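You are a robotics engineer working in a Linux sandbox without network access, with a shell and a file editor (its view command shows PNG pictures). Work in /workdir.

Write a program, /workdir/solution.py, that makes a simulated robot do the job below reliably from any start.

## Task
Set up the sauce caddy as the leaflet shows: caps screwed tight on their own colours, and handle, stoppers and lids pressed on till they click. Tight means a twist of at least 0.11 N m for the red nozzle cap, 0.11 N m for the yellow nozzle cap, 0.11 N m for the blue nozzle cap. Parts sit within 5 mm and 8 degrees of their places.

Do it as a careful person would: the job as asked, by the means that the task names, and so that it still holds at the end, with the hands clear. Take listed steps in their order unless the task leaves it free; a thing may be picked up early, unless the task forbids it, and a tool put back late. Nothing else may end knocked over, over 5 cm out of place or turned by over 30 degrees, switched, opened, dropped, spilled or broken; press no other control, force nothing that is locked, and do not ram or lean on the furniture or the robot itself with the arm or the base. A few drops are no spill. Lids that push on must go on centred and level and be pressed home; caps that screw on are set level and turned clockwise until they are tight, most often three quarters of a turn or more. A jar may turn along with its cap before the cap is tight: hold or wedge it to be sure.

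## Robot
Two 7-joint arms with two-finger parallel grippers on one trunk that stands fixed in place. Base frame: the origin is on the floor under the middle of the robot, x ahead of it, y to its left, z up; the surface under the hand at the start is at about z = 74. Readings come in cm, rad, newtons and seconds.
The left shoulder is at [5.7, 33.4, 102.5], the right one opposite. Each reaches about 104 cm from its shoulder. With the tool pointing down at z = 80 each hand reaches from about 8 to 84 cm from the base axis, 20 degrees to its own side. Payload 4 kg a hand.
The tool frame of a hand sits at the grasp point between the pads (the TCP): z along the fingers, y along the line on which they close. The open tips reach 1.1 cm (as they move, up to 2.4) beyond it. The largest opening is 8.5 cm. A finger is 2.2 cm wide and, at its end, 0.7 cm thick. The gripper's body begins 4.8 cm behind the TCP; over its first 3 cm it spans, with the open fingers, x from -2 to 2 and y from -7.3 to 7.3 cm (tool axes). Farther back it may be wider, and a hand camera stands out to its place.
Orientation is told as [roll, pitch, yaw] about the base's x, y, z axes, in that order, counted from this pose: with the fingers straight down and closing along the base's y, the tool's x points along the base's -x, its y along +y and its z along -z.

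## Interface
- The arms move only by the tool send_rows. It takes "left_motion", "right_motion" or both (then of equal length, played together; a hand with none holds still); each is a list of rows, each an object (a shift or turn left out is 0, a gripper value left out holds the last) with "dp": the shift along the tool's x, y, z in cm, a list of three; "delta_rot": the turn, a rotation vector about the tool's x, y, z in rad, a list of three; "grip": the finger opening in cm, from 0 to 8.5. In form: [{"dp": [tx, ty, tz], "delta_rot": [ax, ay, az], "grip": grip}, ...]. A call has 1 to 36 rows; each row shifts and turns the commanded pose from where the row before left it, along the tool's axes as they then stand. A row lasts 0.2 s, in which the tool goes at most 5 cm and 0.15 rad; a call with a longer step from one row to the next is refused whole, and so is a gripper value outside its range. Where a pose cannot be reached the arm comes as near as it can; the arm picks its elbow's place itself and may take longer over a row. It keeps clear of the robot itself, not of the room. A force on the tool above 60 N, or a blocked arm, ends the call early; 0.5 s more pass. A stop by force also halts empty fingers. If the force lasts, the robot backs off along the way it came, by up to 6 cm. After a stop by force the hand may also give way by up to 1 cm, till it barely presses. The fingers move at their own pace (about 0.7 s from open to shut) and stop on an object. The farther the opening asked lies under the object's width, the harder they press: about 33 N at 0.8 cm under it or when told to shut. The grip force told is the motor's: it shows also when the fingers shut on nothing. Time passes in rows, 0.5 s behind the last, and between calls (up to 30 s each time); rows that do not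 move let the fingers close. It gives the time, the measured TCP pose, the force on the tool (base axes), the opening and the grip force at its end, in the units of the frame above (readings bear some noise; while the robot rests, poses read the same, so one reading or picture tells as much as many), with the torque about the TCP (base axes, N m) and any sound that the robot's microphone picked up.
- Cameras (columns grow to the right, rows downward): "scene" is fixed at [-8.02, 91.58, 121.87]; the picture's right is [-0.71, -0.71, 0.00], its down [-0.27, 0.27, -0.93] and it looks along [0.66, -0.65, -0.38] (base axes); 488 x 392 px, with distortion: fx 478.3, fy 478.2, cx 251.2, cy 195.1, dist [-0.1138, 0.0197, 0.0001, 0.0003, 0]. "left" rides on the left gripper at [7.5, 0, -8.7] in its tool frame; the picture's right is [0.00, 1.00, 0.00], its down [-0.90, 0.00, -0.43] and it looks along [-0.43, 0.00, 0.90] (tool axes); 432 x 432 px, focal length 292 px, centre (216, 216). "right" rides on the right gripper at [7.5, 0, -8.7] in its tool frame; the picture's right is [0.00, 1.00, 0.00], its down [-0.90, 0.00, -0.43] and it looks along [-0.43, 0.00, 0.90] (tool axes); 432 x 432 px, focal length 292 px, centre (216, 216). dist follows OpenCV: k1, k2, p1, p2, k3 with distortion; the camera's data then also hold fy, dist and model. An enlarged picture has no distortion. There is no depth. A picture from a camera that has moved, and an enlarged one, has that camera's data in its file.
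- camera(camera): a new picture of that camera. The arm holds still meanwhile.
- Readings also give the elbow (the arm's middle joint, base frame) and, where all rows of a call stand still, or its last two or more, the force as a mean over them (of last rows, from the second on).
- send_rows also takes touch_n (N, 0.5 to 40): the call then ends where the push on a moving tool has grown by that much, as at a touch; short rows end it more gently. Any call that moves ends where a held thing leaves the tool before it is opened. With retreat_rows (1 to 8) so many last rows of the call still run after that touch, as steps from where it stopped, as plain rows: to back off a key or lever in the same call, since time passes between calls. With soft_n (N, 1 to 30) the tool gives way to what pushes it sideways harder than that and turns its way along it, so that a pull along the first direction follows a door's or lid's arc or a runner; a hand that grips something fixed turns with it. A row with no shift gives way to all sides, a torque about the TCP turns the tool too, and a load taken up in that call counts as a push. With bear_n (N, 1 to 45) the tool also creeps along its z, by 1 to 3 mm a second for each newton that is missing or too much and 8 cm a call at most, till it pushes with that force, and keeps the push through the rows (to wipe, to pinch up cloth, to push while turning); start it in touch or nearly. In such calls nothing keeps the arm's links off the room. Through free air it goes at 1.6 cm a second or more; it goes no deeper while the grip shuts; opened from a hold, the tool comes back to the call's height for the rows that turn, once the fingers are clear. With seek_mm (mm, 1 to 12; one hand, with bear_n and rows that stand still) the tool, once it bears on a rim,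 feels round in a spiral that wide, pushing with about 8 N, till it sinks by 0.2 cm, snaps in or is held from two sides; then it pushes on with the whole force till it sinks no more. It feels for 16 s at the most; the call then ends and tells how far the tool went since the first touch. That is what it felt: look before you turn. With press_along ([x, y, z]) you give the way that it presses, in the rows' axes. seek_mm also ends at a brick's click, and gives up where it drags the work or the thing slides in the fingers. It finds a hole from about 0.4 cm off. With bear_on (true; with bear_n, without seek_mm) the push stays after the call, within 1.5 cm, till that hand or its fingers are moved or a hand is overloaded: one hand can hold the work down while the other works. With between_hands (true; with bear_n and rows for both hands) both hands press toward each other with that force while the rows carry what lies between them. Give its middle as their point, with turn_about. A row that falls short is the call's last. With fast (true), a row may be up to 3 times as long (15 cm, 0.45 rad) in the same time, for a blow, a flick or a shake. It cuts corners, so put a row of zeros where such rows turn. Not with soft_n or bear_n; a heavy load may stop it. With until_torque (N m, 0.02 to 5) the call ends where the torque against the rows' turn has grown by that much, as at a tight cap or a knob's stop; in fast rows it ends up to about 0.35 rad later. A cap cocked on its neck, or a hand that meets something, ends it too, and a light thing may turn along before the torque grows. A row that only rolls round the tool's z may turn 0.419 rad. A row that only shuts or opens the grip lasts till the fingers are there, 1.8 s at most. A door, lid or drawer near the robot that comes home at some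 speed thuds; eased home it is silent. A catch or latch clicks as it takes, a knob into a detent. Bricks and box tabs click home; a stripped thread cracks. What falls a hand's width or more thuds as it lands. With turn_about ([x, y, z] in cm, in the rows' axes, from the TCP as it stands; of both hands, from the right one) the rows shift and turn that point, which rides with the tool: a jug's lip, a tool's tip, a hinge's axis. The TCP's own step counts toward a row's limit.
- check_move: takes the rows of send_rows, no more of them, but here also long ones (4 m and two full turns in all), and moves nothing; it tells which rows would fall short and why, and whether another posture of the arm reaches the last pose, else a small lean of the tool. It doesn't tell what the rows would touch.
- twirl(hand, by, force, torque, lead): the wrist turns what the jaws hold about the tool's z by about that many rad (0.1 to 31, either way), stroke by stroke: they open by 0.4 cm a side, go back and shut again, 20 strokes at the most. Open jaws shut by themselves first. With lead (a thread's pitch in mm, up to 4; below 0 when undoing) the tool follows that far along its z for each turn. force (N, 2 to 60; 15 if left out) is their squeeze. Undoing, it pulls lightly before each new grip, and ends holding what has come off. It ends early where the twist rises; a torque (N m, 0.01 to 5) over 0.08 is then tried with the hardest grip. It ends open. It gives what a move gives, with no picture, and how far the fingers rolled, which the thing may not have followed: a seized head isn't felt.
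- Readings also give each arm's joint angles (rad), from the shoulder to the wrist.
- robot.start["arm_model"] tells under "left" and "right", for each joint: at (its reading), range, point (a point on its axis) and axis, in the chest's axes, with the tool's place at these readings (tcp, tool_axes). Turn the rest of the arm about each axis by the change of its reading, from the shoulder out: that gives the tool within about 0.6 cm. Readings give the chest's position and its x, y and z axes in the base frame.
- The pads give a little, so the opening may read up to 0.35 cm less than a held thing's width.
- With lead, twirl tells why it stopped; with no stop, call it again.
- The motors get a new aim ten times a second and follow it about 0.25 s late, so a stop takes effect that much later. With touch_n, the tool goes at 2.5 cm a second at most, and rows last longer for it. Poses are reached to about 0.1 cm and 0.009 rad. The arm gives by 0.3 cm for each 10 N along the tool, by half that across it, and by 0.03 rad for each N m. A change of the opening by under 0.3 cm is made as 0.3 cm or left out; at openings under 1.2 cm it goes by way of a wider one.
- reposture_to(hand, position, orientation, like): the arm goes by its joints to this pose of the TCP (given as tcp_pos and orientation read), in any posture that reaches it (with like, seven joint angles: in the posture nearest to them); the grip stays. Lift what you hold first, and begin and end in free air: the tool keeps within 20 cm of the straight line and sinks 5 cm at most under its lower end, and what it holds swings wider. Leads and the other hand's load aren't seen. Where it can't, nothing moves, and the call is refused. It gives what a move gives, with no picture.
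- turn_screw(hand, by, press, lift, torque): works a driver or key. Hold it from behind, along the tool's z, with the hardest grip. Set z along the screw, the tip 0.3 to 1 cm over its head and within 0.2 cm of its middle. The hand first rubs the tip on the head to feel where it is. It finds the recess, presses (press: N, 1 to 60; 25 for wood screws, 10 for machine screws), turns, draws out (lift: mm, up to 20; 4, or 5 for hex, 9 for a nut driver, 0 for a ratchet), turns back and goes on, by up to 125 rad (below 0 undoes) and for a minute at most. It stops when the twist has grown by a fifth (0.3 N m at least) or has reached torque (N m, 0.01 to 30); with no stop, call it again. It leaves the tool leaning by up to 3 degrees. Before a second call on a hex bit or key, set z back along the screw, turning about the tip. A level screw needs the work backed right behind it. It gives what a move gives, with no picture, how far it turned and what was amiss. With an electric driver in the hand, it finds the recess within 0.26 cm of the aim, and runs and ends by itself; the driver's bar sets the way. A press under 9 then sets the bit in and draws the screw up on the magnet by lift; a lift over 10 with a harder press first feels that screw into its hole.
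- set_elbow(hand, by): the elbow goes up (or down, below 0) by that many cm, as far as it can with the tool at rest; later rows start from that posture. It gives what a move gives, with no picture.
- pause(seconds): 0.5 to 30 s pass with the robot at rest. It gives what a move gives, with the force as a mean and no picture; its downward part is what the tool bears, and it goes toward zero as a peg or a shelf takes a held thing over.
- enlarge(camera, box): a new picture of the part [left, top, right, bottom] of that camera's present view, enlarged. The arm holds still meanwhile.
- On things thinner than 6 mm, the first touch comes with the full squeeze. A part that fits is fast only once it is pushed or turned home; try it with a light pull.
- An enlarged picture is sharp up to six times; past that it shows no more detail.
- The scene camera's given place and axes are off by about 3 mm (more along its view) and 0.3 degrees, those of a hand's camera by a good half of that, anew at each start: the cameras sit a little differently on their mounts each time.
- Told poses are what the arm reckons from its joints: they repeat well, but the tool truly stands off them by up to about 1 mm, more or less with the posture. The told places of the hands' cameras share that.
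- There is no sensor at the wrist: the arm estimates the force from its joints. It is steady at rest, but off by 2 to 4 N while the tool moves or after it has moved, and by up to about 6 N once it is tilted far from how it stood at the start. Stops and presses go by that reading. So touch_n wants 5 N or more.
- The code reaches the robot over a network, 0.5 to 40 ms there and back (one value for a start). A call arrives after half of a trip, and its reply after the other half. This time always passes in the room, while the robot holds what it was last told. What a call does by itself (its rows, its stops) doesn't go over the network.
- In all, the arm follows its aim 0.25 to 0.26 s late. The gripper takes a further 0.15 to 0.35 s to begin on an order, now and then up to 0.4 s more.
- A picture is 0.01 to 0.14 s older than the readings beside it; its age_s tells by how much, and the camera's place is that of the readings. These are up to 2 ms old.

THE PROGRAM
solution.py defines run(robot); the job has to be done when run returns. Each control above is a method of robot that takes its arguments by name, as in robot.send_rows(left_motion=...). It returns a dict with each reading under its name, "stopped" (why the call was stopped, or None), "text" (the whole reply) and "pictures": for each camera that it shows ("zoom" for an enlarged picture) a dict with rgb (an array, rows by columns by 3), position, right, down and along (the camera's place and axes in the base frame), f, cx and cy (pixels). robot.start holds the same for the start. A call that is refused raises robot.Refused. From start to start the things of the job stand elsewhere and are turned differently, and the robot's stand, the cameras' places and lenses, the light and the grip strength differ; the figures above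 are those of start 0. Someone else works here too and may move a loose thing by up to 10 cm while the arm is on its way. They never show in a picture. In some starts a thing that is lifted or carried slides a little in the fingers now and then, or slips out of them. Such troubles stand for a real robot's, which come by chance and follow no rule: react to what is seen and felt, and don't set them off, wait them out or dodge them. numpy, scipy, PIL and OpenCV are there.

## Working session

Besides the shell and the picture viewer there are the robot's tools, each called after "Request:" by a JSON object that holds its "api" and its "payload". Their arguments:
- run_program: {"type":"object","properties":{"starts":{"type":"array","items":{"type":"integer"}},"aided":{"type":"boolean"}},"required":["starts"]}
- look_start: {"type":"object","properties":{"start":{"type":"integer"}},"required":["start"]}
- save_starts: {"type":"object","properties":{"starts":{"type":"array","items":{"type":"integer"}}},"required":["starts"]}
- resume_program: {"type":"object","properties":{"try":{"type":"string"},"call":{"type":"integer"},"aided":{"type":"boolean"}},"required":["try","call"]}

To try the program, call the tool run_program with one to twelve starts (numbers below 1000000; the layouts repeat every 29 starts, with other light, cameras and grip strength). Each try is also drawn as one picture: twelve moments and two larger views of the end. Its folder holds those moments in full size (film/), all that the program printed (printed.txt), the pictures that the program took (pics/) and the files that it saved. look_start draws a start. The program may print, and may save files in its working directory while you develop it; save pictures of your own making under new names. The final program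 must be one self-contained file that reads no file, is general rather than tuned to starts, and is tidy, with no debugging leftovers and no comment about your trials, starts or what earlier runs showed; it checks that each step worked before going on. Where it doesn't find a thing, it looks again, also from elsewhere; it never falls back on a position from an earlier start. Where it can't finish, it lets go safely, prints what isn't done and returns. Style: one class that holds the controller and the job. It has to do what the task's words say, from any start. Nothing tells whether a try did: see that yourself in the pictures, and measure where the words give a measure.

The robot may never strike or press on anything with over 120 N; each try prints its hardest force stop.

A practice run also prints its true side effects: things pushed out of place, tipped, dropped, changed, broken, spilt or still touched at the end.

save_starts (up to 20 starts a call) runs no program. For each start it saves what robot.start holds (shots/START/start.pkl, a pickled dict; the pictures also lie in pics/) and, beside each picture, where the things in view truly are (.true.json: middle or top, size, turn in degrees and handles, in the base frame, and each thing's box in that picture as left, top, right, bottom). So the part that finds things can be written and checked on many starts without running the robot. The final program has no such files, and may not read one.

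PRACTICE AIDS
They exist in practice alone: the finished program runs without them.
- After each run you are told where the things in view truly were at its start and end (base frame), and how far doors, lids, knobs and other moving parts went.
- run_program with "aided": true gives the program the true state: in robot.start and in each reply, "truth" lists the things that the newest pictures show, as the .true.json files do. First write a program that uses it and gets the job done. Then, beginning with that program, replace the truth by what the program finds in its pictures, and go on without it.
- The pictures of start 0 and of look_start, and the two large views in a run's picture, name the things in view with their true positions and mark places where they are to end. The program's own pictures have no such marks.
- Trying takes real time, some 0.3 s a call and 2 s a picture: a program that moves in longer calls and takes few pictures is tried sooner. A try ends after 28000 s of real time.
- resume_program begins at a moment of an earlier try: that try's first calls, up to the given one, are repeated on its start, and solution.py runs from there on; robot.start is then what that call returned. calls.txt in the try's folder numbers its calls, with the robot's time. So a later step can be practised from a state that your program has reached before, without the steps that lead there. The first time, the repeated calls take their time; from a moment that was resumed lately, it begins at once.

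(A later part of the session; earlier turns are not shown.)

View /workdir/pics/ends.png

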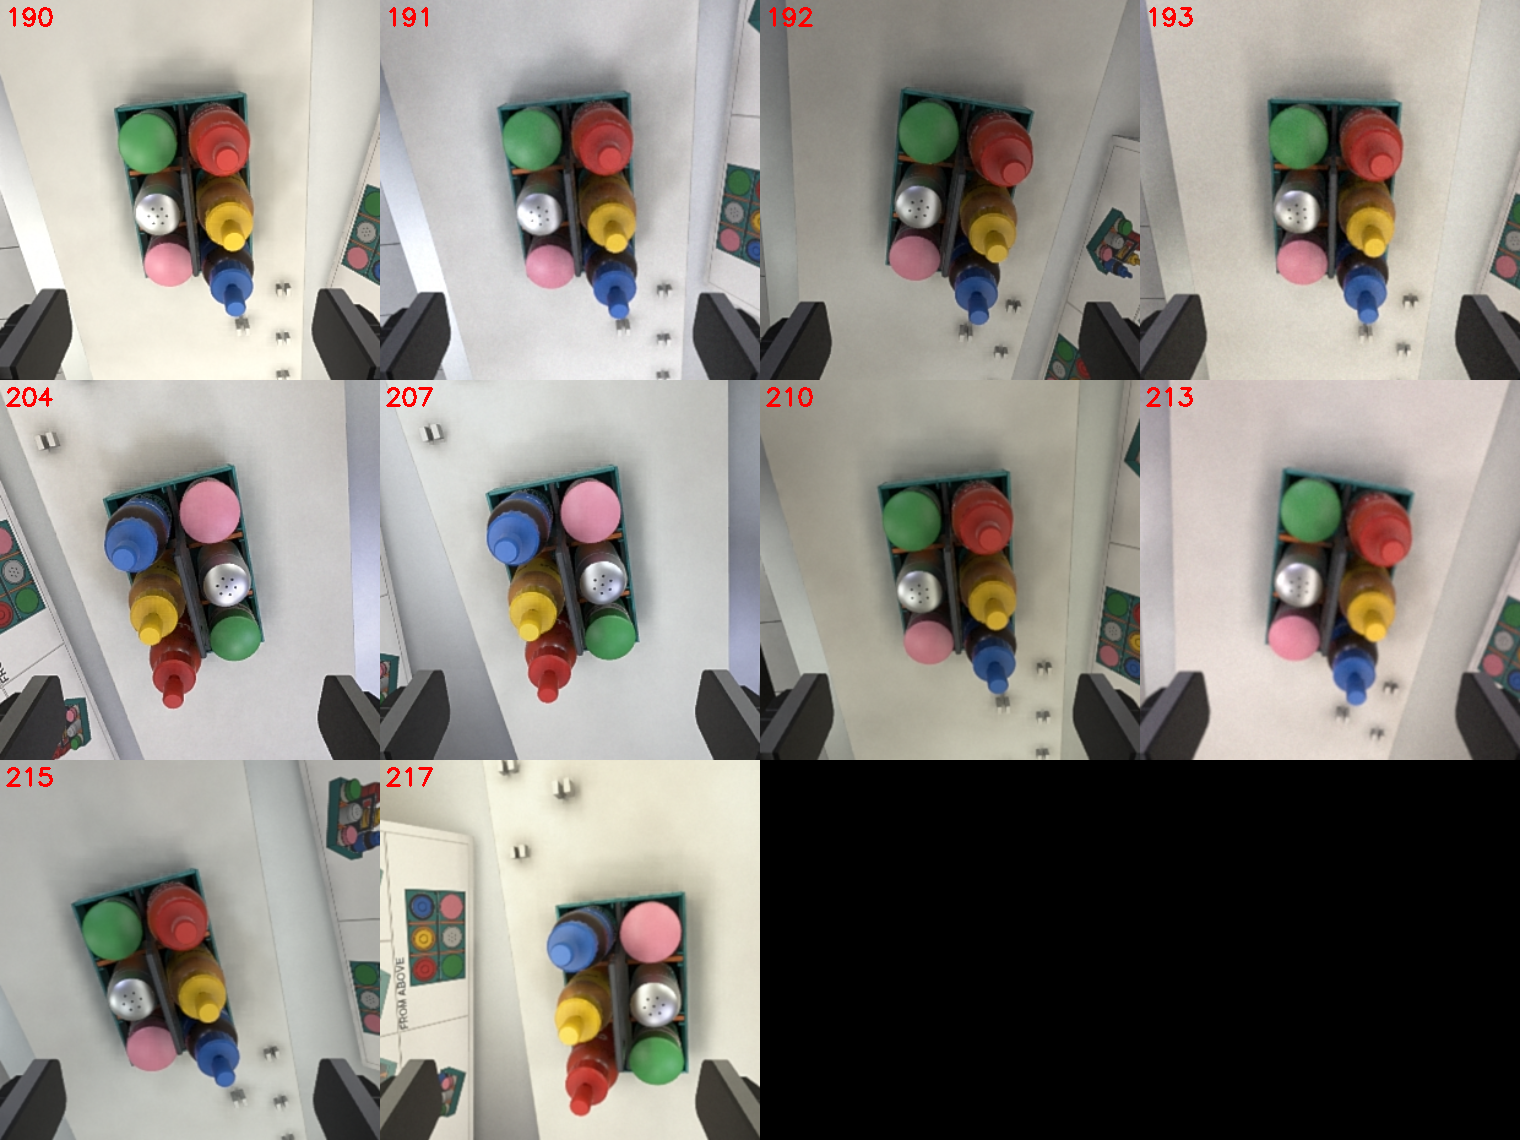

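```bash
cd /workdir && cat > dev/offs.py <<'E'
"""cell offsets from told end places: start, handle xy, its turn, chilli, peanut, soy, green, pink, shaker"""
import numpy as np,sys
C=np.array([(3.05,6),(3.05,0),(3.05,-6),(-3.05,6),(-3.05,-6),(-3.05,0)])
A=[]
for l in sys.stdin.read().strip().split('\n'):
    v=np.array(l.replace(',',' ').split(),float); a=np.radians((v[3]+45)%90-45); R=np.array([[np.cos(a),-np.sin(a)],[np.sin(a),np.cos(a)]])
    o=(v[4:].reshape(-1,2)-v[1:3])@R-C; A.append(o); print(int(v[0]),np.linalg.norm(o,axis=1).round(2))
A=np.array(A); print(A.mean(0).round(2).tolist()); print(A.std(0).round(2).tolist())
E
python3 dev/offs.py <<'E'
190 54.7 -6.4 95 57.2 -0.3 57.8 -6.2 58.1 -12.2 51.0 -0.6 52.4 -12.7 51.7 -6.6
191 47.8 -2.3 94 50.4 4.0 51.0 -2.1 51.4 -8.2 44.4 3.8 45.4 -8.8 44.8 -2.5
192 49.1 -8.1 -101 53.2 -2.8 52.3 -8.7 51.0 -14.5 47.2 -1.5 45.2 -13.5 46.1 -7.6
193 50.2 -7.4 87 53.6 -1.6 53.3 -7.5 52.9 -13.6 47.3 -1.1 47.0 -13.2 47.1 -7.3
204 54.1 15.5 -75 55.4 22.0 57.1 16.2 58.7 10.5 49.6 20.8 52.6 8.8 51.0 14.7
207 55.9 2.0 -77.5 57.5 8.3 58.9 2.7 60.3 -3.2 51.7 7.5 54.3 -4.5 53.0 1.3
210 45.2 -0.7 94.4 47.8 5.4 48.4 -0.5 48.7 -6.4 41.7 5.2 42.6 -6.9 42.2 -0.8
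213 58.8 -11.0 79 62.9 -5.7 61.9 -11.6 60.6 -17.5 57.1 -4.3 54.8 -16.5 55.9 -10.4
215 64.5 -0.7 102 66.1 5.8 67.5 -0.1 68.8 -5.9 60.4 4.7 63.0 -7.3 61.6 -1.3
217 68.7 0.2 99 70.7 6.6 71.8 0.6 72.6 -5.3 64.9 5.8 66.8 -6.2 65.8 -0.2
E
cat dev/seq.py; cat dev/job.py
```

```text
190 [0.14 0.09 0.18 0.16 0.22 0.08]
191 [0.1  0.16 0.19 0.33 0.38 0.04]
192 [0.04 0.21 0.09 0.14 0.26 0.08]
193 [0.05 0.08 0.06 0.22 0.16 0.08]
204 [0.13 0.1  0.1  0.29 0.16 0.15]
207 [0.23 0.05 0.12 0.31 0.08 0.09]
210 [0.12 0.16 0.05 0.15 0.03 0.14]
213 [0.04 0.11 0.06 0.27 0.24 0.1 ]
215 [0.14 0.04 0.08 0.21 0.26 0.09]
217 [0.07 0.12 0.07 0.21 0.17 0.14]
[[-0.05, -0.04], [0.09, -0.02], [0.02, -0.02], [0.04, 0.19], [0.13, -0.08], [0.03, 0.01]]
[[0.06, 0.08], [0.06, 0.05], [0.09, 0.06], [0.12, 0.08], [0.11, 0.1], [0.08, 0.06]]
import sys
for d in sys.argv[1:]:
    L=[l.split() for l in open(d+'/calls.txt')]
    s=d
    for i,l in enumerate(L):
        c={'camera':'C','check_move':'.','send_rows':'s','reposture_to':'R','set_elbow':'E','pause':'p','twirl':'W','enlarge':'Z'}[l[3]]
        if i%100==0: s+=f'\n{i+1:3d} {float(l[1]):6.0f} '
        if i%10==0: s+=' '
        s+=c
    print(s)

    # ------------------------------------------------------------ handling

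    def reach_for(self, part, move, opening, short=0.0):
        """Brings the hand to the part, checking on the way. Returns the pose, or None if the part was elsewhere."""
        hand, planned = move.hand, part.T
        self.use(hand)
        self.travel(hand, self.standoff(hand, move.tool), opening)
        view = self.look(hand)
        near = [] if any(self.held.values()) else self.loose(part)
        for each in [part, *(other for other in near if self.match(other, other.T, [view]) < 0.35)]:
            if not self.refit(each, view):
                self.relocate(each)
                return None
        tool = spun_like(part, part.T, planned) @ inverse(planned) @ move.tool
        if self.glide(hand, backed(tool, STANDOFF - 2), backed(tool, short), pace=1, touch_n=10):
            self.barred.append((hand, tool))
            raise RuntimeError(f"the fingers met something at the {part.name}")
        self.align(hand, backed(tool, short))
        return tool

    def close_on(self, hand, part, width):
        opening = self.opening(hand)
        self.grip(hand, 0)
        if not width - 0.45 < self.opening(hand) < width + 0.5:
            self.grip(hand, opening)
            self.barred.append((hand, self.tcp(hand)))
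            raise RuntimeError(f"the fingers missed the {part.name}")
        local = inverse(self.tcp(hand)) @ part.T
        local = local if by_edges(part, width) else squeezed(part, local)
        return Record(part=part, width=width, source=part.T, grasped=local, local=local)

    def pick(self, part, move):
        """Lifts the part or takes it from the other hand. Tells whether it was where the move was planned for."""
        hand, giver = move.hand, OTHER[move.hand]
        tool = self.reach_for(part, move, move.opening, -0.4 * by_edges(part, move.width))
        if tool is None:
            return False
        load = self.close_on(hand, part, move.width)
        if self.held[giver]:
            self.hand_over(giver, load)
            self.glide(giver, backed(self.tcp(giver), 10), pace=2)
            self.park(giver)
        else:
            self.held[hand], mounted, part.mounted = load, part.mounted, False
            lifted = raised(tool, max(rise_from(part, part.T), 2.5))
            if self.glide(hand, lifted, pace=1, touch_n=14) or self.tcp(hand)[2, 3] < lifted[2, 3] - 1:
                self.glide(hand, tool, pace=0.5, touch_n=8)
                self.held[hand], part.mounted = None, mounted
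                self.update(part, load.source)
                self.grip(hand, move.width + 0.8)
                raise RuntimeError(f"the {part.name} is stuck")
        return True

    def hand_over(self, giver, load):
        """Leaves the load to the other hand, which has closed on it."""
        given, self.held[giver] = self.held[giver], None
        self.held[OTHER[giver]], load.source = load, given.source
        self.grip(giver, given.width + 2.5)

    def take_over(self, hand, part):
        """Has this hand take the part that the other one holds out, and seat it."""
        move = self.best_move(part, part.T, [(seat_of(part), 0)], hands=[hand], giver=[self.solid_of(OTHER[hand])])
        if move is None:
            raise RuntimeError(f"the {hand} hand cannot take the {part.name} over")
        self.pick(part, move)
        self.place(hand)

    def place(self, hand, goal=None):
        """Puts the part in the hand at the goal or, with none, on its seat, and lets go of it."""
        load = self.held[hand]
        part, seating = load.part, goal is None
        for _ in range(3):
            goal = seat_of(part) if seating else goal
            rise, (_, tool) = rise_from(part, goal), self.best_place(hand, part, goal, load.local, load.width)
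            if tool is None:
                raise RuntimeError(f"the {part.name} cannot be put down as it is held")
            balls = self.body(load.width, part, load.local)
            self.travel(hand, self.ready_above(hand, tool, balls, rise, self.obstacles(*self.stack(part))))
            view, before = self.look(hand), load.local
            self.refit_load(hand, view)
            if seating and not self.refit(part.base, view):
                self.relocate(self.tray)
            elif norm(offset(load.local, before)[3:]) < 0.1:
                break
        else:
            raise RuntimeError(f"the {part.name} and its place do not keep still")
        self.lower(hand, tool, None if seating else goal)
        self.release(hand, seating)

    def lower(self, hand, planned, spot):
        """Lowers the part in the hand, by sight and by touch, on to the spot or, with none, its seat."""
        load = self.held[hand]
        part = load.part
        slack = 1.3 if spot is not None or part.base is self.tray else 0.45

        def aim():
            goal = seat_of(part) if spot is None else spot
            return spun_like(part, goal, planned @ load.local) @ inverse(load.local), rise_from(part, goal)

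        tool, rise = aim()
        path = [raised(tool, self.tcp(hand)[2, 3] - tool[2, 3]), raised(tool, rise)]
        for attempt in range(4):
            self.glide(hand, *path, pace=1, touch_n=8)
            if spot is None:
                view = self.look(hand)
                self.refit_load(hand, view)
                self.refit(part.base, view)
            tool, rise = aim()
            self.align(hand, raised(tool, rise))
            self.glide(hand, raised(tool, -0.8), pace=0.5, touch_n=7)
            if self.tcp(hand)[2, 3] > tool[2, 3] + slack and attempt:
                self.bear(hand, 10, seek_mm=4)
                self.bear(hand, 2)
            if self.tcp(hand)[2, 3] < tool[2, 3] + slack:
                return
            path = [raised(self.tcp(hand), tool[2, 3] + rise - self.tcp(hand)[2, 3])]
        raise RuntimeError(f"the {part.name} does not go into its place")

    def bear(self, hand, force, moves=None, **options):
        self.send(hand, moves or [{}] * 5, bear_n=force, press_along=(-self.tcp(hand)[2, :3]).tolist(), **options)

    def release(self, hand, seating):
        """Opens the hand, draws it back and checks that the part stays as it was put."""
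        load, self.held[hand] = self.held[hand], None
        part, T = load.part, load.part.T
        seat = spun_like(part, seat_of(part), T)
        self.update(part, pose((*T[:2, 3], seat[2, 3]), seat[:3, :3]) if seating else self.settled(part, T))
        self.grip(hand, load.width + 0.8)
        self.glide(hand, self.standoff(hand, self.tcp(hand)), pace=1.5)
        view = self.look(hand)
        if seating and part.base is self.tray:
            self.refit(self.tray, view)
            seat = spun_like(part, seat_of(part), T)
        stayed = self.refit(part, view) and not (seating and norm(part.T[:2, 3] - seat[:2, 3]) > 0.7)
        if seating and (part.base is not self.tray or not is_round(part) or not stayed):
            self.update(part, seat)
        part.mounted = seating
        if not stayed:
            self.relocate(part)

    def make_room(self, part):
        """Sets aside the loose part that crowds this one most or, with none, pushes this one elsewhere."""
        points, loose = apply(part.T, part.skin), filter(is_round, self.loose(part))
        for other in sorted(loose, key=lambda other: distance(other.shape, other.T, points).min() / other.shape.bound):
            if distance(other.shape, other.T, points).min() < 1.5 * other.shape.bound:
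                spots = [(spot, 0) for spot in self.free_spots(other) if norm(spot[:3, 3] - middle_of(part)) > 18]
                move = self.best_move(other, other.T, spots[:6])
                if move:
                    return self.pick(other, move) and self.place(move.hand, move.goal)
        return self.push(part)

    def push(self, part):
        """Slides the shut tips over the board against a fallen part till it lies where it can be grasped."""
        move = self.best_push(part)
        self.touch(part, move)
        path = steps([self.tcp(move.hand), move.stroke @ self.tcp(move.hand)], 0.35, 1)
        if self.reachable(move.hand, path):
            self.bear(move.hand, 4, rows(path), touch_n=12)
        self.glide(move.hand, raised(self.tcp(move.hand), 4), pace=1)
        self.relocate(part)

    def bring(self, part):
        """Seats the part, by way of a free spot if it has to be stood up or handed on."""
        for _ in range(5):
            if part.mounted:
                break
            if is_tiny(part) or part.upset and part.fastening == "press" and is_round(part):
                self.check_hole(part)
            elif part.upset and part.shape is DIVIDER:
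                self.check_notch(part)
            move, snaps = self.next_move(part), self.snaps
            if move is None:
                self.make_room(part)
            if move is None or not self.pick(part, move):
                continue
            if move.goal is None:
                self.travel(move.hand, meeting(move.hand, move.local[:3, 2]))
                self.refit_load(move.hand, self.look(move.hand))
                self.take_over(OTHER[move.hand], part)
            else:
                self.place(move.hand, None if is_seat(move.goal) else move.goal)
            part.fast = part.mounted and self.snaps > snaps
            self.centre(part)
        if not part.mounted:
            raise RuntimeError(f"the {part.name} could not be brought to its place")

    def centre(self, part):
        """Sets the part in once more if it stands well off the middle of its cell."""
        if part.mounted and norm(part.T[:2, 3] - seat_of(part)[:2, 3]) > 0.35:
            move = self.best_move(part, part.T, [(seat_of(part), 0)])
            if move and self.pick(part, move):
                self.place(move.hand)

    def touch(self, part, move):
        """Lowers the shut tips on to the part."""
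        tool = self.reach_for(part, move, 0, short=0.6)
        if tool is None:
            raise RuntimeError(f"the {part.name} has left its place")
        self.glide(move.hand, backed(tool, 0.1), raised(tool, -0.8), pace=0.5, touch_n=6)

    def press(self, part):
        """Presses the part with shut fingers, harder and harder, till it clicks."""
        plumb = middle_of(part) + np.arange(0, part.shape.bound, 0.02)[:, None] * Z
        move = self.best_touch(part, plumb[distance(part.shape, part.T, plumb) < 0.01][-1])
        if move is None:
            raise RuntimeError(f"no hand reaches the top of the {part.name}")
        hand, snaps = move.hand, self.snaps
        self.touch(part, move)
        for force in (18, 30, 45):
            if self.snaps == snaps:
                self.bear(hand, force)
        if self.snaps == snaps:
            self.glide(hand, raised(self.tcp(hand), -0.6), pace=0.2)
        self.bear(hand, 2)
        self.glide(hand, raised(self.tcp(hand), 4), pace=1.5)
        part.fast = self.snaps > snaps
        if not part.fast:
            raise RuntimeError(f"the {part.name} did not click")

    def start_thread(self, cap):
        """Turns the cap, in short strokes, far enough for the bottle to hang by it."""
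        move = self.best_stroke(cap)
        hand, opening = move.hand, cap.holds[0][0] + 0.8
        tool = self.reach_for(cap, move, opening)
        if tool is None:
            raise RuntimeError(f"the {cap.name} has left its place")
        for _ in range(int(np.ceil(3.4 / move.arc))):
            self.close_on(hand, cap, cap.holds[0][0])
            axis, start = pose(cap.T[:3, 3]), self.tcp(hand)
            turned = [axis @ upright((0, 0, 0), -arc) @ inverse(axis) @ start
                      for arc in np.linspace(0, move.arc, int(move.arc / 0.145) + 2)]
            stroke, back = steps([start, *(raised(T, -0.7) for T in turned), turned[-1]], 0.8, 0.148), turned[::-1]
            if self.send(hand, rows(stroke) + [{}, {"grip": opening}] + rows(back) + [{}]):
                raise RuntimeError(f"the hand met something while turning the {cap.name}")
            sunk = LEAD * move.arc / (2 * np.pi)
            tool, cap.T = raised(tool, -sunk), raised(cap.T, -sunk)
            self.align(hand, tool)
        self.glide(hand, self.standoff(hand, tool), pace=2)

    def check_hanging(self, hand, cap):
        """Makes sure that the bottle has come up with the cap that the hand has lifted."""
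        load, bottle, view = self.held[hand], cap.base, self.look(hand)
        found = [find_edges(view, bottle.shape, T, 0.3, self.others(bottle)) for T in (bottle.T, load.source)]
        hanging, standing = (edges.say @ edges.confirmed / (edges.say.sum() + 2) for edges in found)
        if standing > hanging + 0.2:
            local = inverse(self.tcp(hand)) @ cap.T
            bottle.T, bottle.mounted, cap.mounted = load.source, True, False
            self.held[hand] = Record(part=cap, width=load.width, source=bottle.T @ cap.seat, grasped=local, local=local)
            raise RuntimeError(f"the {cap.name} has not caught its thread")

    def tighten(self, hand, cap):
        """Has the other hand take the bottle by its body while this one turns the cap tight."""
        helper, load, bottle = OTHER[hand], self.held[hand], cap.base
        side = grasp(bottle, SIDE_HOLDS[0], -np.pi / 2)
        station = meeting(helper) @ inverse(side)
        poses = [station @ spin @ inverse(load.local) for spin in spins()]
        self.travel(hand, min(poses, key=lambda T: strain(hand, T) + 0.1 * norm(offset(T, self.tcp(hand))[3:])))
        self.refit_load(hand, self.look(hand))
        self.reach_for(bottle, Record(hand=helper, tool=spun_like(bottle, bottle.T, station) @ side), 8.5)
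        self.hand_over(hand, self.close_on(helper, bottle, SIDE_HOLDS[0][0]))
        level = grasp(cap, cap.holds[0], 0)
        self.glide(hand, spun_like(cap, cap.T, self.tcp(hand) @ inverse(level)) @ level, pace=1)
        for _ in range(3):
            self.call("twirl", hand=hand, by=9, force=15, torque=0.25, lead=10 * LEAD)
            cap.fast = self.twist_test(hand) > TIGHT
            if cap.fast:
                break
        cap.T = bottle.T @ pose(Z * CAP_HOME)
        self.glide(hand, backed(self.tcp(hand), STANDOFF), pace=2)

    def twist_test(self, hand):
        """The twist that the other hand bears when this one turns the cap a little further."""
        holder = f"{OTHER[hand]}_torque"
        self.grip(hand, 3.5)
        rest, twist = self.call("pause", seconds=1)[holder][2], 0
        for _ in range(6):
            self.send(hand, [{"delta_rot": [0, 0, 0.04]}, {}])
            twist = rest - self.call("pause", seconds=0.5)[holder][2]
            if twist > TIGHT:
                break
        self.grip(hand, 5.8)
        return twist

    def screw(self, cap):
        bottle = cap.base
        self.start_thread(cap)
        move = self.best_move(bottle, bottle.T, [(seat_of(bottle), 0)])
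        if move is None or not self.pick(bottle, move):
            raise RuntimeError(f"the {bottle.name} cannot be lifted by its cap")
        self.check_hanging(move.hand, cap)
        self.tighten(move.hand, cap)
        self.take_over(move.hand, bottle)
        if not cap.fast:
            raise RuntimeError(f"the {cap.name} does not get tight")
        self.centre(bottle)

    # ------------------------------------------------------------ the job

    def install(self, part):
        """Brings the part to its seat and fastens it. After a setback it first sees where things are."""
        for each in (part.base, part):
            if each is part or each is not self.tray and not each.mounted:
                if self.setbacks or each.lost or each.T is None:
                    self.relocate(each, self.setbacks > 1)
                self.bring(each)
        if not is_done(part):
            getattr(self, part.fastening)(part)

    def put_down(self, hand, last_resort):
        """Gets rid of the part in the hand: back where it came from, on a free spot or by way of the other hand."""
        load = self.held[hand]
        part, spots = load.part, self.free_spots(load.part)[:4]
        lying = [resting(part.shape, turn(Y * np.pi / 2), *spot[:2, 3], BOARD) for spot in spots]
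        lying += [T @ pose(axes=turn(X * k * np.pi / 4)) for T in lying for k in range(1, 8)]
        for goal in [load.source, *spots] + [self.settled(part, T) for T in lying] * last_resort:
            if self.best_place(hand, part, goal, load.local, load.width)[1] is not None:
                return self.place(hand, None if is_seat(goal) else goal)
        self.take_over(OTHER[hand], part)

    def recover(self, last_resort=False):
        """Draws the empty hands clear and puts down what a hand holds."""
        for hand in SIDE:
            if not self.held[hand] and not self.parked[hand] and self.tcp(hand)[2, 3] < 100:
                self.grip(hand, self.opening(hand) + 0.6)
                self.glide(hand, backed(self.tcp(hand), 6), pace=1.5)
        for hand in SIDE:
            if self.held[hand]:
                self.use(hand)
                self.put_down(hand, last_resort)

    def attempt(self, action, *arguments):
        """Tells whether the action went through."""
        try:
            action(*arguments)
            return True
        except (RuntimeError, ValueError, IndexError, self.robot.Refused) as trouble:
            print(f"Setback: {trouble}.")
            return False

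    def persist(self, part):
        self.barred.clear()
        for count in range(7):
            self.setbacks = count
            if self.attempt(self.install, part):
                return
            if not any(self.attempt(self.recover, last_resort) for last_resort in (False, False, True)):
                raise RuntimeError("the hands cannot be freed")

    def inspect(self):
        """Looks the caddy over for parts that have come off again."""
        views = self.look_round(self.tray)
        self.refit(self.tray, *views)
        for part in self.parts:
            if is_done(part) and self.match(part, part.T, views) < 0.4:
                self.identify(part, views)

    def assemble(self):
        self.survey()
        for _ in range(2):
            for part in self.parts:
                if not is_done(part) and (part.base is self.tray or is_done(part.base)):
                    self.persist(part)
            self.attempt(self.inspect)
            if all(map(is_done, self.parts)):
                break

    def withdraw(self, hand):
        """Sets down what the hand still holds, by touch alone, and takes the hand away."""
        if self.held[hand]:
            spot = self.free_spots(self.held[hand].part)[0]
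            self.travel(hand, pose((*spot[:2, 3], 100), self.tcp(hand)[:3, :3]))
            self.glide(hand, raised(self.tcp(hand), -25), pace=1, touch_n=8)
            self.held[hand] = None
            self.grip(hand, self.opening(hand) + 1.5)
        self.park(hand)

    def run(self):
        self.attempt(self.assemble)
        for hand in SIDE:
            self.attempt(self.withdraw, hand)
        undone = [part.name for part in self.parts if not is_done(part)]
        print(f"Not done: {', '.join(undone)}." if undone else "The caddy is set up.")


def run(robot):
    SauceCaddy(robot).run()
```

```bash
cd /workdir && python3 dev/seq.py runs/028_start215 runs/028_start217 && cat dev/arm.py && cat dev/tail.py && cat dev/lg.py dev/v.py
```

```text
runs/028_start215
  1      0  CC.sR.sC.s C.sC.sC.sC .sC.sR.sC. s.sC.s.sC. sEC.sC.sCs .sC.sssss. s.sC.sCs.s s.sCs.sC.s s.s.sC.sC. ss.sCs.sC.
101    161  ss.s.ss.ss .sC.sC.sCs .sC.sss.s. sC.sC.ss.s Cs.sC.ss.s sss.s.sRs. sC.ss.s.s. sC.sCs.ss. sCs.sEC.ss s.s.sC.sC.
201    309  ss.sC.s.sR s.sC.ss.s. sC.sCs.ss. sCs.sC.ss. s.sC.sCs.s s.sC.sEC.s ssssssssss sssssss.s. sC.ss.sC.s Cs.s.s.s.s
301    458  .sE.sEC.ss s.sWspsps. ss.sC.ssss .s.s.s.s.s .s.sR.sC.s Cs.ss.sC.s Rs.sEC.ss. s.s.sC.sCs .ss.sC.sC. ssssssssss
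401    645  ss.s.sC.ss s.sC.sCs.s .s.s.s.sE. sC.ssss.sW spspsps.ss .sC.ssss.s .s.s.s.s.s .sR.sC.sCs .ss.sCs.sC .sss.s.sC.
501    804  sCss.ss.sC .sC.ssssss sssss.s.sR s.sC.ssss. sC.sCs.s.s .s.s.sE.sC .sss.sWsps ps.ss.sC.s ss.s.s.s.s .s.s.sR.sC
601    983  .sCs.ss.sC .sRs.sCZs. sC.ss.s.sE C.sC.ss.sC s.sC.sss.s sss.ss.ss. sCZs.sC.ss ss.ss.sC.s C.sC.sCZs. sC.sss.s.s
701   1130  C.sCss.ss. sCs.sC.s.s sss.ss.sCZ s.sC.ss.s. ss.ss.sC.s C.sC.sCZ.s Rs......sR ......sE.s E.s.sR.sC. sC.sEC.sC.
801   1287  sC.sC.sC.s EC.sC.sRs. sC.s.sC.s. sC.sEC.sC. sC.sCZs... ...sR..... .sE.sE.s.s E.sC.sC.sE C.sC.sC.sC .sC.sEC.sC
901   1453  .sRs.sC.s. sC.s.sC.sE C.sC.sC.sC Zs.s.s.s.s .s.sC.ssss .s.s.s.s.s .sC.s.ss.s C.s.s.s.s. sE.s.sCZs. s.s.sE.s.s
1001   1615  E.sC.sss.s .s.s.s.s.s C.sC.ss.sC .s.s.s.s.s Rs.sC.ss.s ss.ss.sEC. ss.s.sC.sC .ss.sCs.sC .ss.s.sC.s Css.ss.sCs
1101   1745  .sC.sss.s. sC.sC.ss.s Cs.sC.sss. s.sC.sC.ss .sCs.sC.s. sss.s.sRs. sEC.sss.s. sC.sC.ss.s Cs.sC.s.ss s.s.sRs.sC
1201   1887  .sC.sC.sE
runs/028_start217
  1      0  CC.sR.sC.s C.sC.sC.sC .sC.sR.sC. sEC.sC.sC. sC.sCs.sC. sss.s.sC.s Cs.ss.sCs. sC.ss.s.sC .sCs.ss.sC s.sC.ss.s.
101    155  s.sC.sC.ss .sCs.sC.s. ssss.s.sRs .sEC.ssss. s.sC.sC.ss .sCs.sC.ss .s.s.sC.sC .ss.sCs.sC .ss.s.sC.s Cs.ss.sCs.
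201    301  sC.ssss.s. s.sC.sCs.s s.sC.sC.ss ssssssssss ssssssssss sss.s.sC.s ssss.sC.sC s.s.s.s.s. sE.sC.ssss s.sWspsps.
301    467  ss.sC.ssss s.s.s.s.s. s.s.sR.sC. sCs.ss.sCs .sC.ss.s.s C.sCs.ss.s C.sC.sssss sssssss.s. sC.sss.sC. sCs.s.s.s.
401    598  s.sE.sC.ss s.sWspsps. ss.sC.sss. s.s.s.s.s. s.sR.sC.sC sss.ss.sCs .s.sC.ss.s .s.s.sC.sC .ss.sC.s.s .s.s.sC.ss
501    756  ssssssssss s.s.sC.ss. sC.sCs.s.s .s.s.sE.sC .sss.sWsps psps.ss.sC .ssss.s.s. s.s.s.s.sR .sC.sCs.ss .sCs.sCZs.
601    927  s.sC.ss.s. s.sC.sC.ss .sCs.sC.s. ssss.ss.ss .sECZs.sC. ss.s.sC.sC .ss.sCs.sC .s.ssss.ss .ss.sCZs.s C.sss.s.sC
701   1052  .sC.ss.sC. sRs.sC.s.s sss.ss.ss. ss.sC.sC.s Cs.sC.sss. ssss.ss.ss .sEC.sss.s .sC.sC.ss. sCs.sC.sss .s.sC.sCs.
801   1198  ss.sCs.s.s C.ss.s.sC. sCsss.ss.s Cs.sC.ss.s .sC.sC.ss. sCs.sC.ss. sss.ss.sC. ss.s.sC.sC .s.sC.ss.s Cs.sC.s.ss
901   1332  s.s.sRs.sC .sC.sC.sE

    # ------------------------------------------------------------ moving

    def tcp(self, hand):
        axes = Rotation.from_euler("xyz", self.state[f"{hand}_orientation"]).as_matrix() * (-1, 1, -1)
        return pose(self.state[f"{hand}_tcp_pos"], axes)

    def call(self, control, **arguments):
        """Runs one of the robot's controls and keeps track of the readings and of what the hands hold."""
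        reply = getattr(self.robot, control)(**arguments)
        self.state.update(reply)
        self.snaps += "snap" in reply["text"]
        for hand, load in self.held.items():
            if load:
                self.update(load.part, self.tcp(hand) @ load.local)
                if self.opening(hand) < load.width * 0.5 or f"({hand} hand): the held thing left" in reply["text"]:
                    self.held[hand] = None
                    self.update(load.part, self.settled(load.part, load.part.T))
                    raise RuntimeError(f"the {load.part.name} slipped out of the hand")
        return reply

    def send(self, hand, moves, **options):
        """Plays the rows and returns the reason if they were stopped."""
        for first in range(0, len(moves), 36):
            reply = self.call("send_rows", **{f"{hand}_motion": moves[first:first + 36]}, **options)
            if "out of reach" in reply["text"]:
                raise RuntimeError(f"the {hand} arm fell short of a pose")
            if reply["stopped"]:
                return reply["stopped"]
        return None

    def reachable(self, hand, path):
        kept = path[:-1][::len(path) // 30 + 1] + path[-1:]
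        return "every row is in reach" in self.robot.check_move(**{f"{hand}_motion": rows(kept)})["text"]

    def glide(self, hand, *poses, pace=4.0, **options):
        """Moves straight through the poses, at this pace in cm a row. Returns the reason if it was stopped."""
        path = feasible(hand, steps([self.tcp(hand), *poses], pace, 0.035 * pace))
        if not self.reachable(hand, path):
            raise RuntimeError(f"a pose is out of the {hand} arm's reach")
        return self.send(hand, rows(path) + [{}], **options)

    def align(self, hand, T):
        """Corrects the last bit of the way to a pose close by."""
        for _ in range(3):
            error = offset(T, self.tcp(hand))
            if norm(error[:3]) < 0.08 and norm(error[3:]) < 0.012:
                break
            if self.send(hand, rows(steps([self.tcp(hand), T], 1, 0.05)) + [{}]):
                raise RuntimeError(f"the {hand} hand met something")

    def grip(self, hand, opening):
        self.send(hand, [{"grip": float(np.clip(opening, 0, 8.5))}])

    def body(self, opening, part=None, local=None):
        """Balls in the tool's frame that cover the hand and the part, if any, that it holds in the local pose."""
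        balls = gripper(round(min(opening, 8.5), 1)).balls
        return np.vstack([balls, balls_at(apply(local, self.skin_of(part)))]) if part else balls

    def obstacles(self, *excluded):
        return self.fixtures + self.others(*excluded)

    def gaps(self, balls, T, obstacles):
        """The room between the balls and the table, the board and each obstacle near them."""
        points, radii = apply(T, balls[:, :3]), balls[:, 3]
        found = [(points[:, 2] - radii).min() - TABLE, 3.0]
        for i, (shape, place) in enumerate([(self.board.shape, self.board.T), *obstacles]):
            if place is not None:
                corners = apply(place, shape.corners)
                near = ((points > corners.min(0) - 3) & (points < corners.max(0) + 3)).all(1)
                if near.any():
                    found.append((distance(shape, place, points[near]) - radii[near]).min())
                    found[1] = found.pop() if i == 0 else found[1]
        return np.array(found)

    def room(self, hand):
        """The balls that cover the hand and its load, and a function that tells the least room round them at a pose."""
        load = self.held[hand]
        balls = self.body(self.opening(hand), *((load.part, load.local) if load else ()))
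        obstacles = self.obstacles(*self.stack(load.part) if load else ()) + [self.solid_of(OTHER[hand])]
        return balls, lambda T: self.gaps(balls, T, obstacles).min()

    def routes(self, hand, goal):
        """The ways to the goal that keep clear of things: straight if it is near, else up, across and down."""
        start, (balls, room) = self.tcp(hand), self.room(hand)
        first, last = (min(room(T), 1.2) - 0.15 for T in (start, goal))

        def clear(poses, needed):
            return all(room(within_reach(hand, T)) > needed for T in steps(poses, 1.5, 0.1))

        def above(T, extra):
            lowest = (apply(T, balls[:, :3])[:, 2] - balls[:, 3]).min()
            return within_reach(hand, raised(T, max(CRUISE + extra - lowest, 0)))

        step = offset(goal, start)
        if norm(step[:2]) < 8 and norm(step[3:]) < 0.8 and clear([start, goal], min(first, last)):
            yield [start, goal]
        joints = posture(hand, goal)
        roll = 0 if joints is None else SIDE[hand] * (joints[6] - self.joints(hand)[6])
        for way in (0, 1):
            for extra, detour in ((0, 0), (5, 0), (0, 14), (11, 0), (8, 24)):
                a, b = above(start, extra), above(goal, extra)
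                across = twisting(a, b, sorted(twists(a, b), key=lambda twist: abs(twist - roll))[way])
                across = steps(across, 5, 0.3)
                for t, T in zip(np.linspace(0, np.pi, len(across)), across):
                    T[:2, 3] += unit((HUB * (1, SIDE[hand], 1) - T[:3, 3])[:2]) * detour * np.sin(t)
                if clear(across, 1.0) and clear([start, a], first) and clear([b, goal], last):
                    yield [start, *across, goal]

    def travel(self, hand, goal, opening=None):
        """Brings the hand to the goal through free air, with the other arm out of the way."""
        if opening is not None and abs(opening - self.opening(hand)) > 0.3:
            self.grip(hand, opening)
        if not self.follow(hand, goal):
            self.barred.append((hand, goal))
            self.reposture(hand, goal)
            if not self.follow(hand, goal):
                raise RuntimeError(f"the {hand} hand finds no way to its goal")
            self.barred.pop()

    def follow(self, hand, goal):
        """Takes the first route that the arm can follow with its elbow up. Tells whether it got to the goal."""
        for route in self.routes(hand, goal):
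            path = feasible(hand, steps(route, 4.5, 0.135))
            if keeps_posture(hand, path, self.joints(hand)) and self.reachable(hand, path):
                break
        else:
            return False
        self.parked[hand], count = False, 35 if min(map(tilt_of, path)) > np.pi - 0.5 else 7
        for first in range(0, len(path) - 1, count):
            leg = path[first:first + count + 1]
            if first and not self.reachable(hand, leg):
                return False
            if self.send(hand, rows(leg) + [{}]):
                raise RuntimeError(f"the {hand} hand met something on its way")
            self.lift_elbow(hand, leg[-1])
        return True

    def lift_elbow(self, hand, T):
        joints = posture(hand, T)
        sag = 0 if joints is None else UPPER_ARM * (np.cos(joints[1]) - np.cos(self.joints(hand)[1]))
        if sag > 3:
            self.call("set_elbow", hand=hand, by=min(sag, 40))

    def reposture(self, hand, like):
        """Goes to free air and there takes up a posture that suits the given pose."""
        hub = HUB * (1, SIDE[hand], 1)
        if not self.follow(hand, pose(hub, self.tcp(hand)[:3, :3])):
            self.follow(hand, within_reach(hand, raised(self.tcp(hand), hub[2] - self.tcp(hand)[2, 3])))
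        self.assume(hand, pose(hub, like[:3, :3]))

    def assume(self, hand, T):
        """Goes by the joints to the pose, with the elbow up."""
        joints, angles = posture(hand, T), Rotation.from_matrix(T[:3, :3] * (-1, 1, -1)).as_euler("xyz")
        like = {} if joints is None else {"like": joints.tolist()}
        self.call("reposture_to", hand=hand, position=T[:3, 3].tolist(), orientation=angles.tolist(), **like)

    def park(self, hand):
        if not self.parked[hand]:
            rest = downward((30, 54 * SIDE[hand], 108), 1.6 * SIDE[hand])
            self.travel(hand, rest)
            if np.abs(posture(hand, rest) - self.joints(hand)).max() > 0.4:
                self.assume(hand, rest)
            self.parked[hand] = True

    def use(self, hand):
        """Gets the other arm out of the way, unless it holds something."""
        if not self.held[OTHER[hand]]:
            self.park(OTHER[hand])


import sys
sys.path.insert(0, '/workdir/dev')
import trace_tools
run = trace_tools.traced(globals())
"""lg.py RUN from to [width]: part of a log"""
import sys,re
d,a,b=sys.argv[1],int(sys.argv[2]),int(sys.argv[3]); w=int(sys.argv[4]) if len(sys.argv)>4 else 170; call=0; n=0
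for l in open(f'/workdir/runs/{d}/log.txt'):
    s=l.strip(); m=re.match(r'#(\d+)',s)
    if m: call=int(m[1])
    if a<=call<=b and not s.endswith('camera') and n<70: n+=1; print(re.sub(r' q3,5,6,7=\[.*?\]','',s).replace('send_ ','')[:w] if w<200 else s[:w])
import sys; sys.path.insert(0,'/workdir/dev')
from t_fits import *
ims=[]
for a in sys.argv[1:]:
    d,cs=a.split(':'); cs=[int(x) for x in cs.split(',')]; seen=set()
    for r in records('/workdir/runs/'+d):
        if r['call'] in cs and r['call'] not in seen:
            seen.add(r['call']); c,v,p=setup(r); im=show(c,v,p,2,500); cv2.putText(im,f"{d[-2:]}:{r['call']} {p.name}",(2,14),0,.5,(255,0,0),1); ims.append(cv2.resize(im,(500,500)))
        if r['call']>max(cs): break
n=min(len(ims),3)
while len(ims)%n: ims.append(ims[0]*0)
dv.Image.fromarray(np.vstack([np.hstack(ims[i:i+n]) for i in range(0,len(ims),n)])).save('/tmp/v.png')
```

View /workdir/runs/028_start215/film.png

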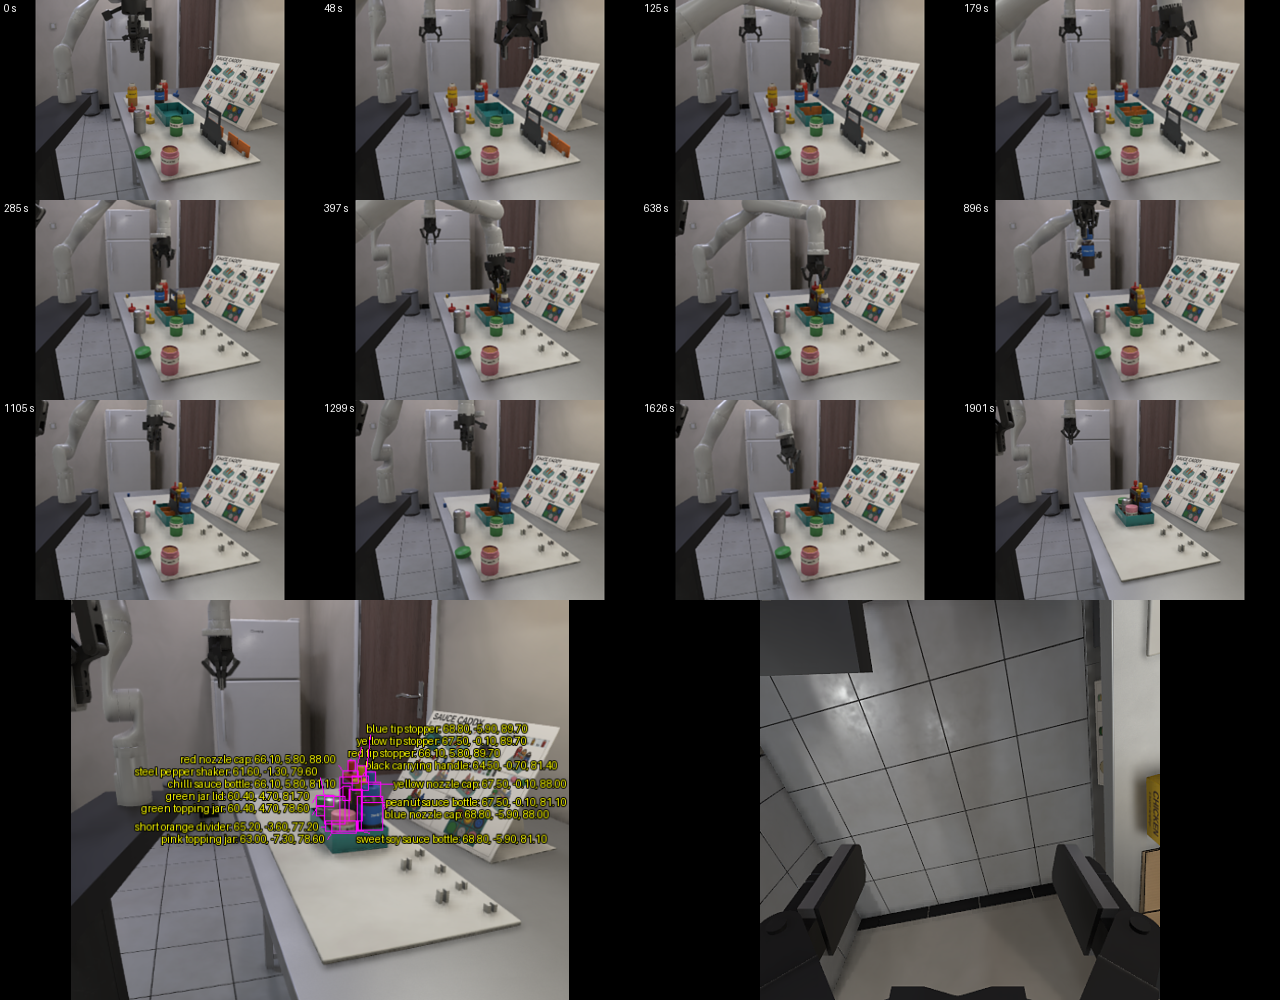

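```bash
cd /workdir && grep -n "did not click" -r runs/02[4-7]*/log.txt | head; grep -n "did not click" -B16 runs/027_start174/log.txt | cut -c1-260; echo; grep -n "did not click" -A34 runs/027_start174/log.txt | tail -22 | cut -c1-260
```

```text
runs/026_start147/log.txt:1972:  ! press RuntimeError('the pink lid did not click')
runs/027_start174/log.txt:780:  ! press RuntimeError('the pink lid did not click')
764-  > bring pink lid @1678s
765-  > press pink lid @1678s
766-    = best_touch {hand=right tool=[57.47 3.71 84.92|t0 y-170] cost=0.94} 1.4s
767-    #715 send_ r n1  t1138 [55.72 -20.67 105.04|t0 y-160] w0.0 F[1.6, -0.2, -0.3] e140 q3,5,6,7=[-0.1, 0.1, 1.5, 0.1] 
768-    #717 send_ r n9  t1140 [57.37 3.84 92.89|t0 y-170] w0.0 F[2.0, -0.3, -1.0] e129 q3,5,6,7=[-0.1, 0.1, 1.4, -0.5] 
769-    #718 camera
770-    = refit pink jar True m0.62 [57.66 3.91 75.20|t0 y-158] err -0.04,0.01,-0.00 t0/0 
771-    #720 send_ r n9 {'touch_n': 10} t1144 [57.69 3.83 85.48|t0 y-170] w0.0 F[1.0, -0.3, -0.2] e127 q3,5,6,7=[-0.1, 0.0, 1.2, -0.5] 
772-    #721 send_ r n2  t1145 [57.65 3.94 85.58|t0 y-170] w0.0 F[2.0, -0.6, 0.7] e127 q3,5,6,7=[-0.1, 0.1, 1.2, -0.5] 
773-    #723 send_ r n5 {'touch_n': 6} t1146 [57.64 3.95 84.40|t0 y-170] w0.0 F[1.2, -0.6, 6.1] e127 q3,5,6,7=[-0.1, 0.1, 1.2, -0.5] 
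774-    #724 send_ r n5 {'bear_n': 18} t1148 [57.68 3.99 84.39|t0 y-170] w0.0 F[-2.4, -3.5, 18.3] e127 q3,5,6,7=[-0.1, 0.1, 1.2, -0.5] 
775-    #725 send_ r n5 {'bear_n': 30} t1149 [57.82 4.09 84.40|t0 y-170] w0.0 F[-5.7, -4.3, 29.8] e127 q3,5,6,7=[-0.1, 0.1, 1.2, -0.5] 
776-    #726 send_ r n5 {'bear_n': 45} t1151 [57.84 4.10 84.39|t1 y-170] w0.0 F[-9.0, -7.1, 44.6] e127 q3,5,6,7=[-0.1, 0.1, 1.2, -0.5] 
777-    #728 send_ r n4  t1152 [57.87 4.13 84.38|t1 y-170] w0.0 F[-11.5, -9.1, 53.0] e127 q3,5,6,7=[-0.1, 0.1, 1.2, -0.5] 
778-    #729 send_ r n5 {'bear_n': 2} t1153 [57.68 3.97 84.42|t0 y-170] w0.0 F[2.0, 1.5, 3.4] e127 q3,5,6,7=[-0.1, 0.1, 1.2, -0.5] 
779-    #731 send_ r n4  t1155 [57.64 3.91 88.19|t0 y-170] w0.0 F[1.9, 0.9, -0.6] e128 q3,5,6,7=[-0.1, 0.0, 1.3, -0.5] 
780:  ! press RuntimeError('the pink lid did not click')

793-    #747 send_ l n15  t1183 [61.42 2.59 105.06|t0 y160] w8.52 F[-1.9, 1.5, 1.6] e129 q3,5,6,7=[-0.1, 0.0, 1.8, -0.2] 
794-    #748 camera
795-    #750 send_ l n23  t1188 [61.17 20.87 105.11|t0 y26] w8.52 F[-0.5, 1.1, -1.2] e135 q3,5,6,7=[-0.5, 0.3, 1.6, 2.3] 
796-    #751 camera
797-    #753 send_ l n10  t1191 [43.92 45.82 105.11|t0 y43] w8.52 F[1.1, 1.1, 1.6] e143 q3,5,6,7=[-0.4, 0.1, 1.3, 2.6] 
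798-    #754 camera
799-    #756 send_ l n15  t1194 [47.16 50.52 104.93|t0 y103] w8.52 F[-0.4, 0.8, 1.1] e142 q3,5,6,7=[-0.2, 0.1, 1.4, 1.7] 
800-    #757 camera
801-    #759 send_ l n8  t1196 [48.57 28.39 105.14|t0 y103] w8.52 F[-0.3, 1.6, 1.2] e143 q3,5,6,7=[-0.3, 0.1, 1.4, 1.1] 
802-    #760 camera
803-    #762 send_ l n19  t1201 [48.27 20.25 104.97|t0 y-165] w8.52 F[-1.4, 2.7, 1.3] e142 q3,5,6,7=[-0.1, 0.0, 1.4, -0.6] 
804-    #763 camera
805-    #765 send_ l n15  t1204 [58.03 46.72 105.04|t0 y178] w8.52 F[-0.2, 2.6, -1.5] e138 q3,5,6,7=[-0.0, 0.0, 1.5, 0.3] 
806-    #766 camera
807-    #768 send_ l n19  t1209 [30.04 54.12 107.99|t0 y91] w8.52 F[0.4, 0.9, 0.2] e144 q3,5,6,7=[-0.1, 0.0, 1.4, 2.3] 
808-    #769 repos l n0  t1213 [29.98 54.05 108.02|t0 y92] w8.52 F[0.0, 1.3, 1.4] e144 q3,5,6,7=[-1.4, 0.2, 1.4, 2.0] 
809-    #770 send_ r n1  t1215 [30.00 -54.03 108.01|t0 y-92] w8.52 F[2.3, -0.2, 0.2] e144 q3,5,6,7=[-1.4, 0.2, 1.4, 2.0] 
810-    #772 send_ r n18  t1219 [65.40 1.18 104.64|t7 y-37] w8.52 F[0.8, 0.2, -0.5] e124 q3,5,6,7=[-0.9, 0.8, 1.8, 1.8] 
811-    #773 camera
812-    #775 send_ r n10  t1222 [59.44 -28.54 104.97|t0 y-20] w8.52 F[1.9, 0.3, 0.3] e132 q3,5,6,7=[-1.2, 0.7, 1.7, 2.3] 
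813-    #776 set_e r n0 {'by': np.float64(5.516657437975907)} t1224 [59.46 -28.56 104.94|t0 y-20] w8.52 F[1.4, -0.5, -0.3] e137 q3,5,6,7=[-0.4, 0.2, 1.5, 2.5] 
814-    #777 camera
```

```bash
cd /workdir && sed -n 715,770p runs/028_start217/calls.txt | tr '\n' ';'
```

```text
(no output)
```

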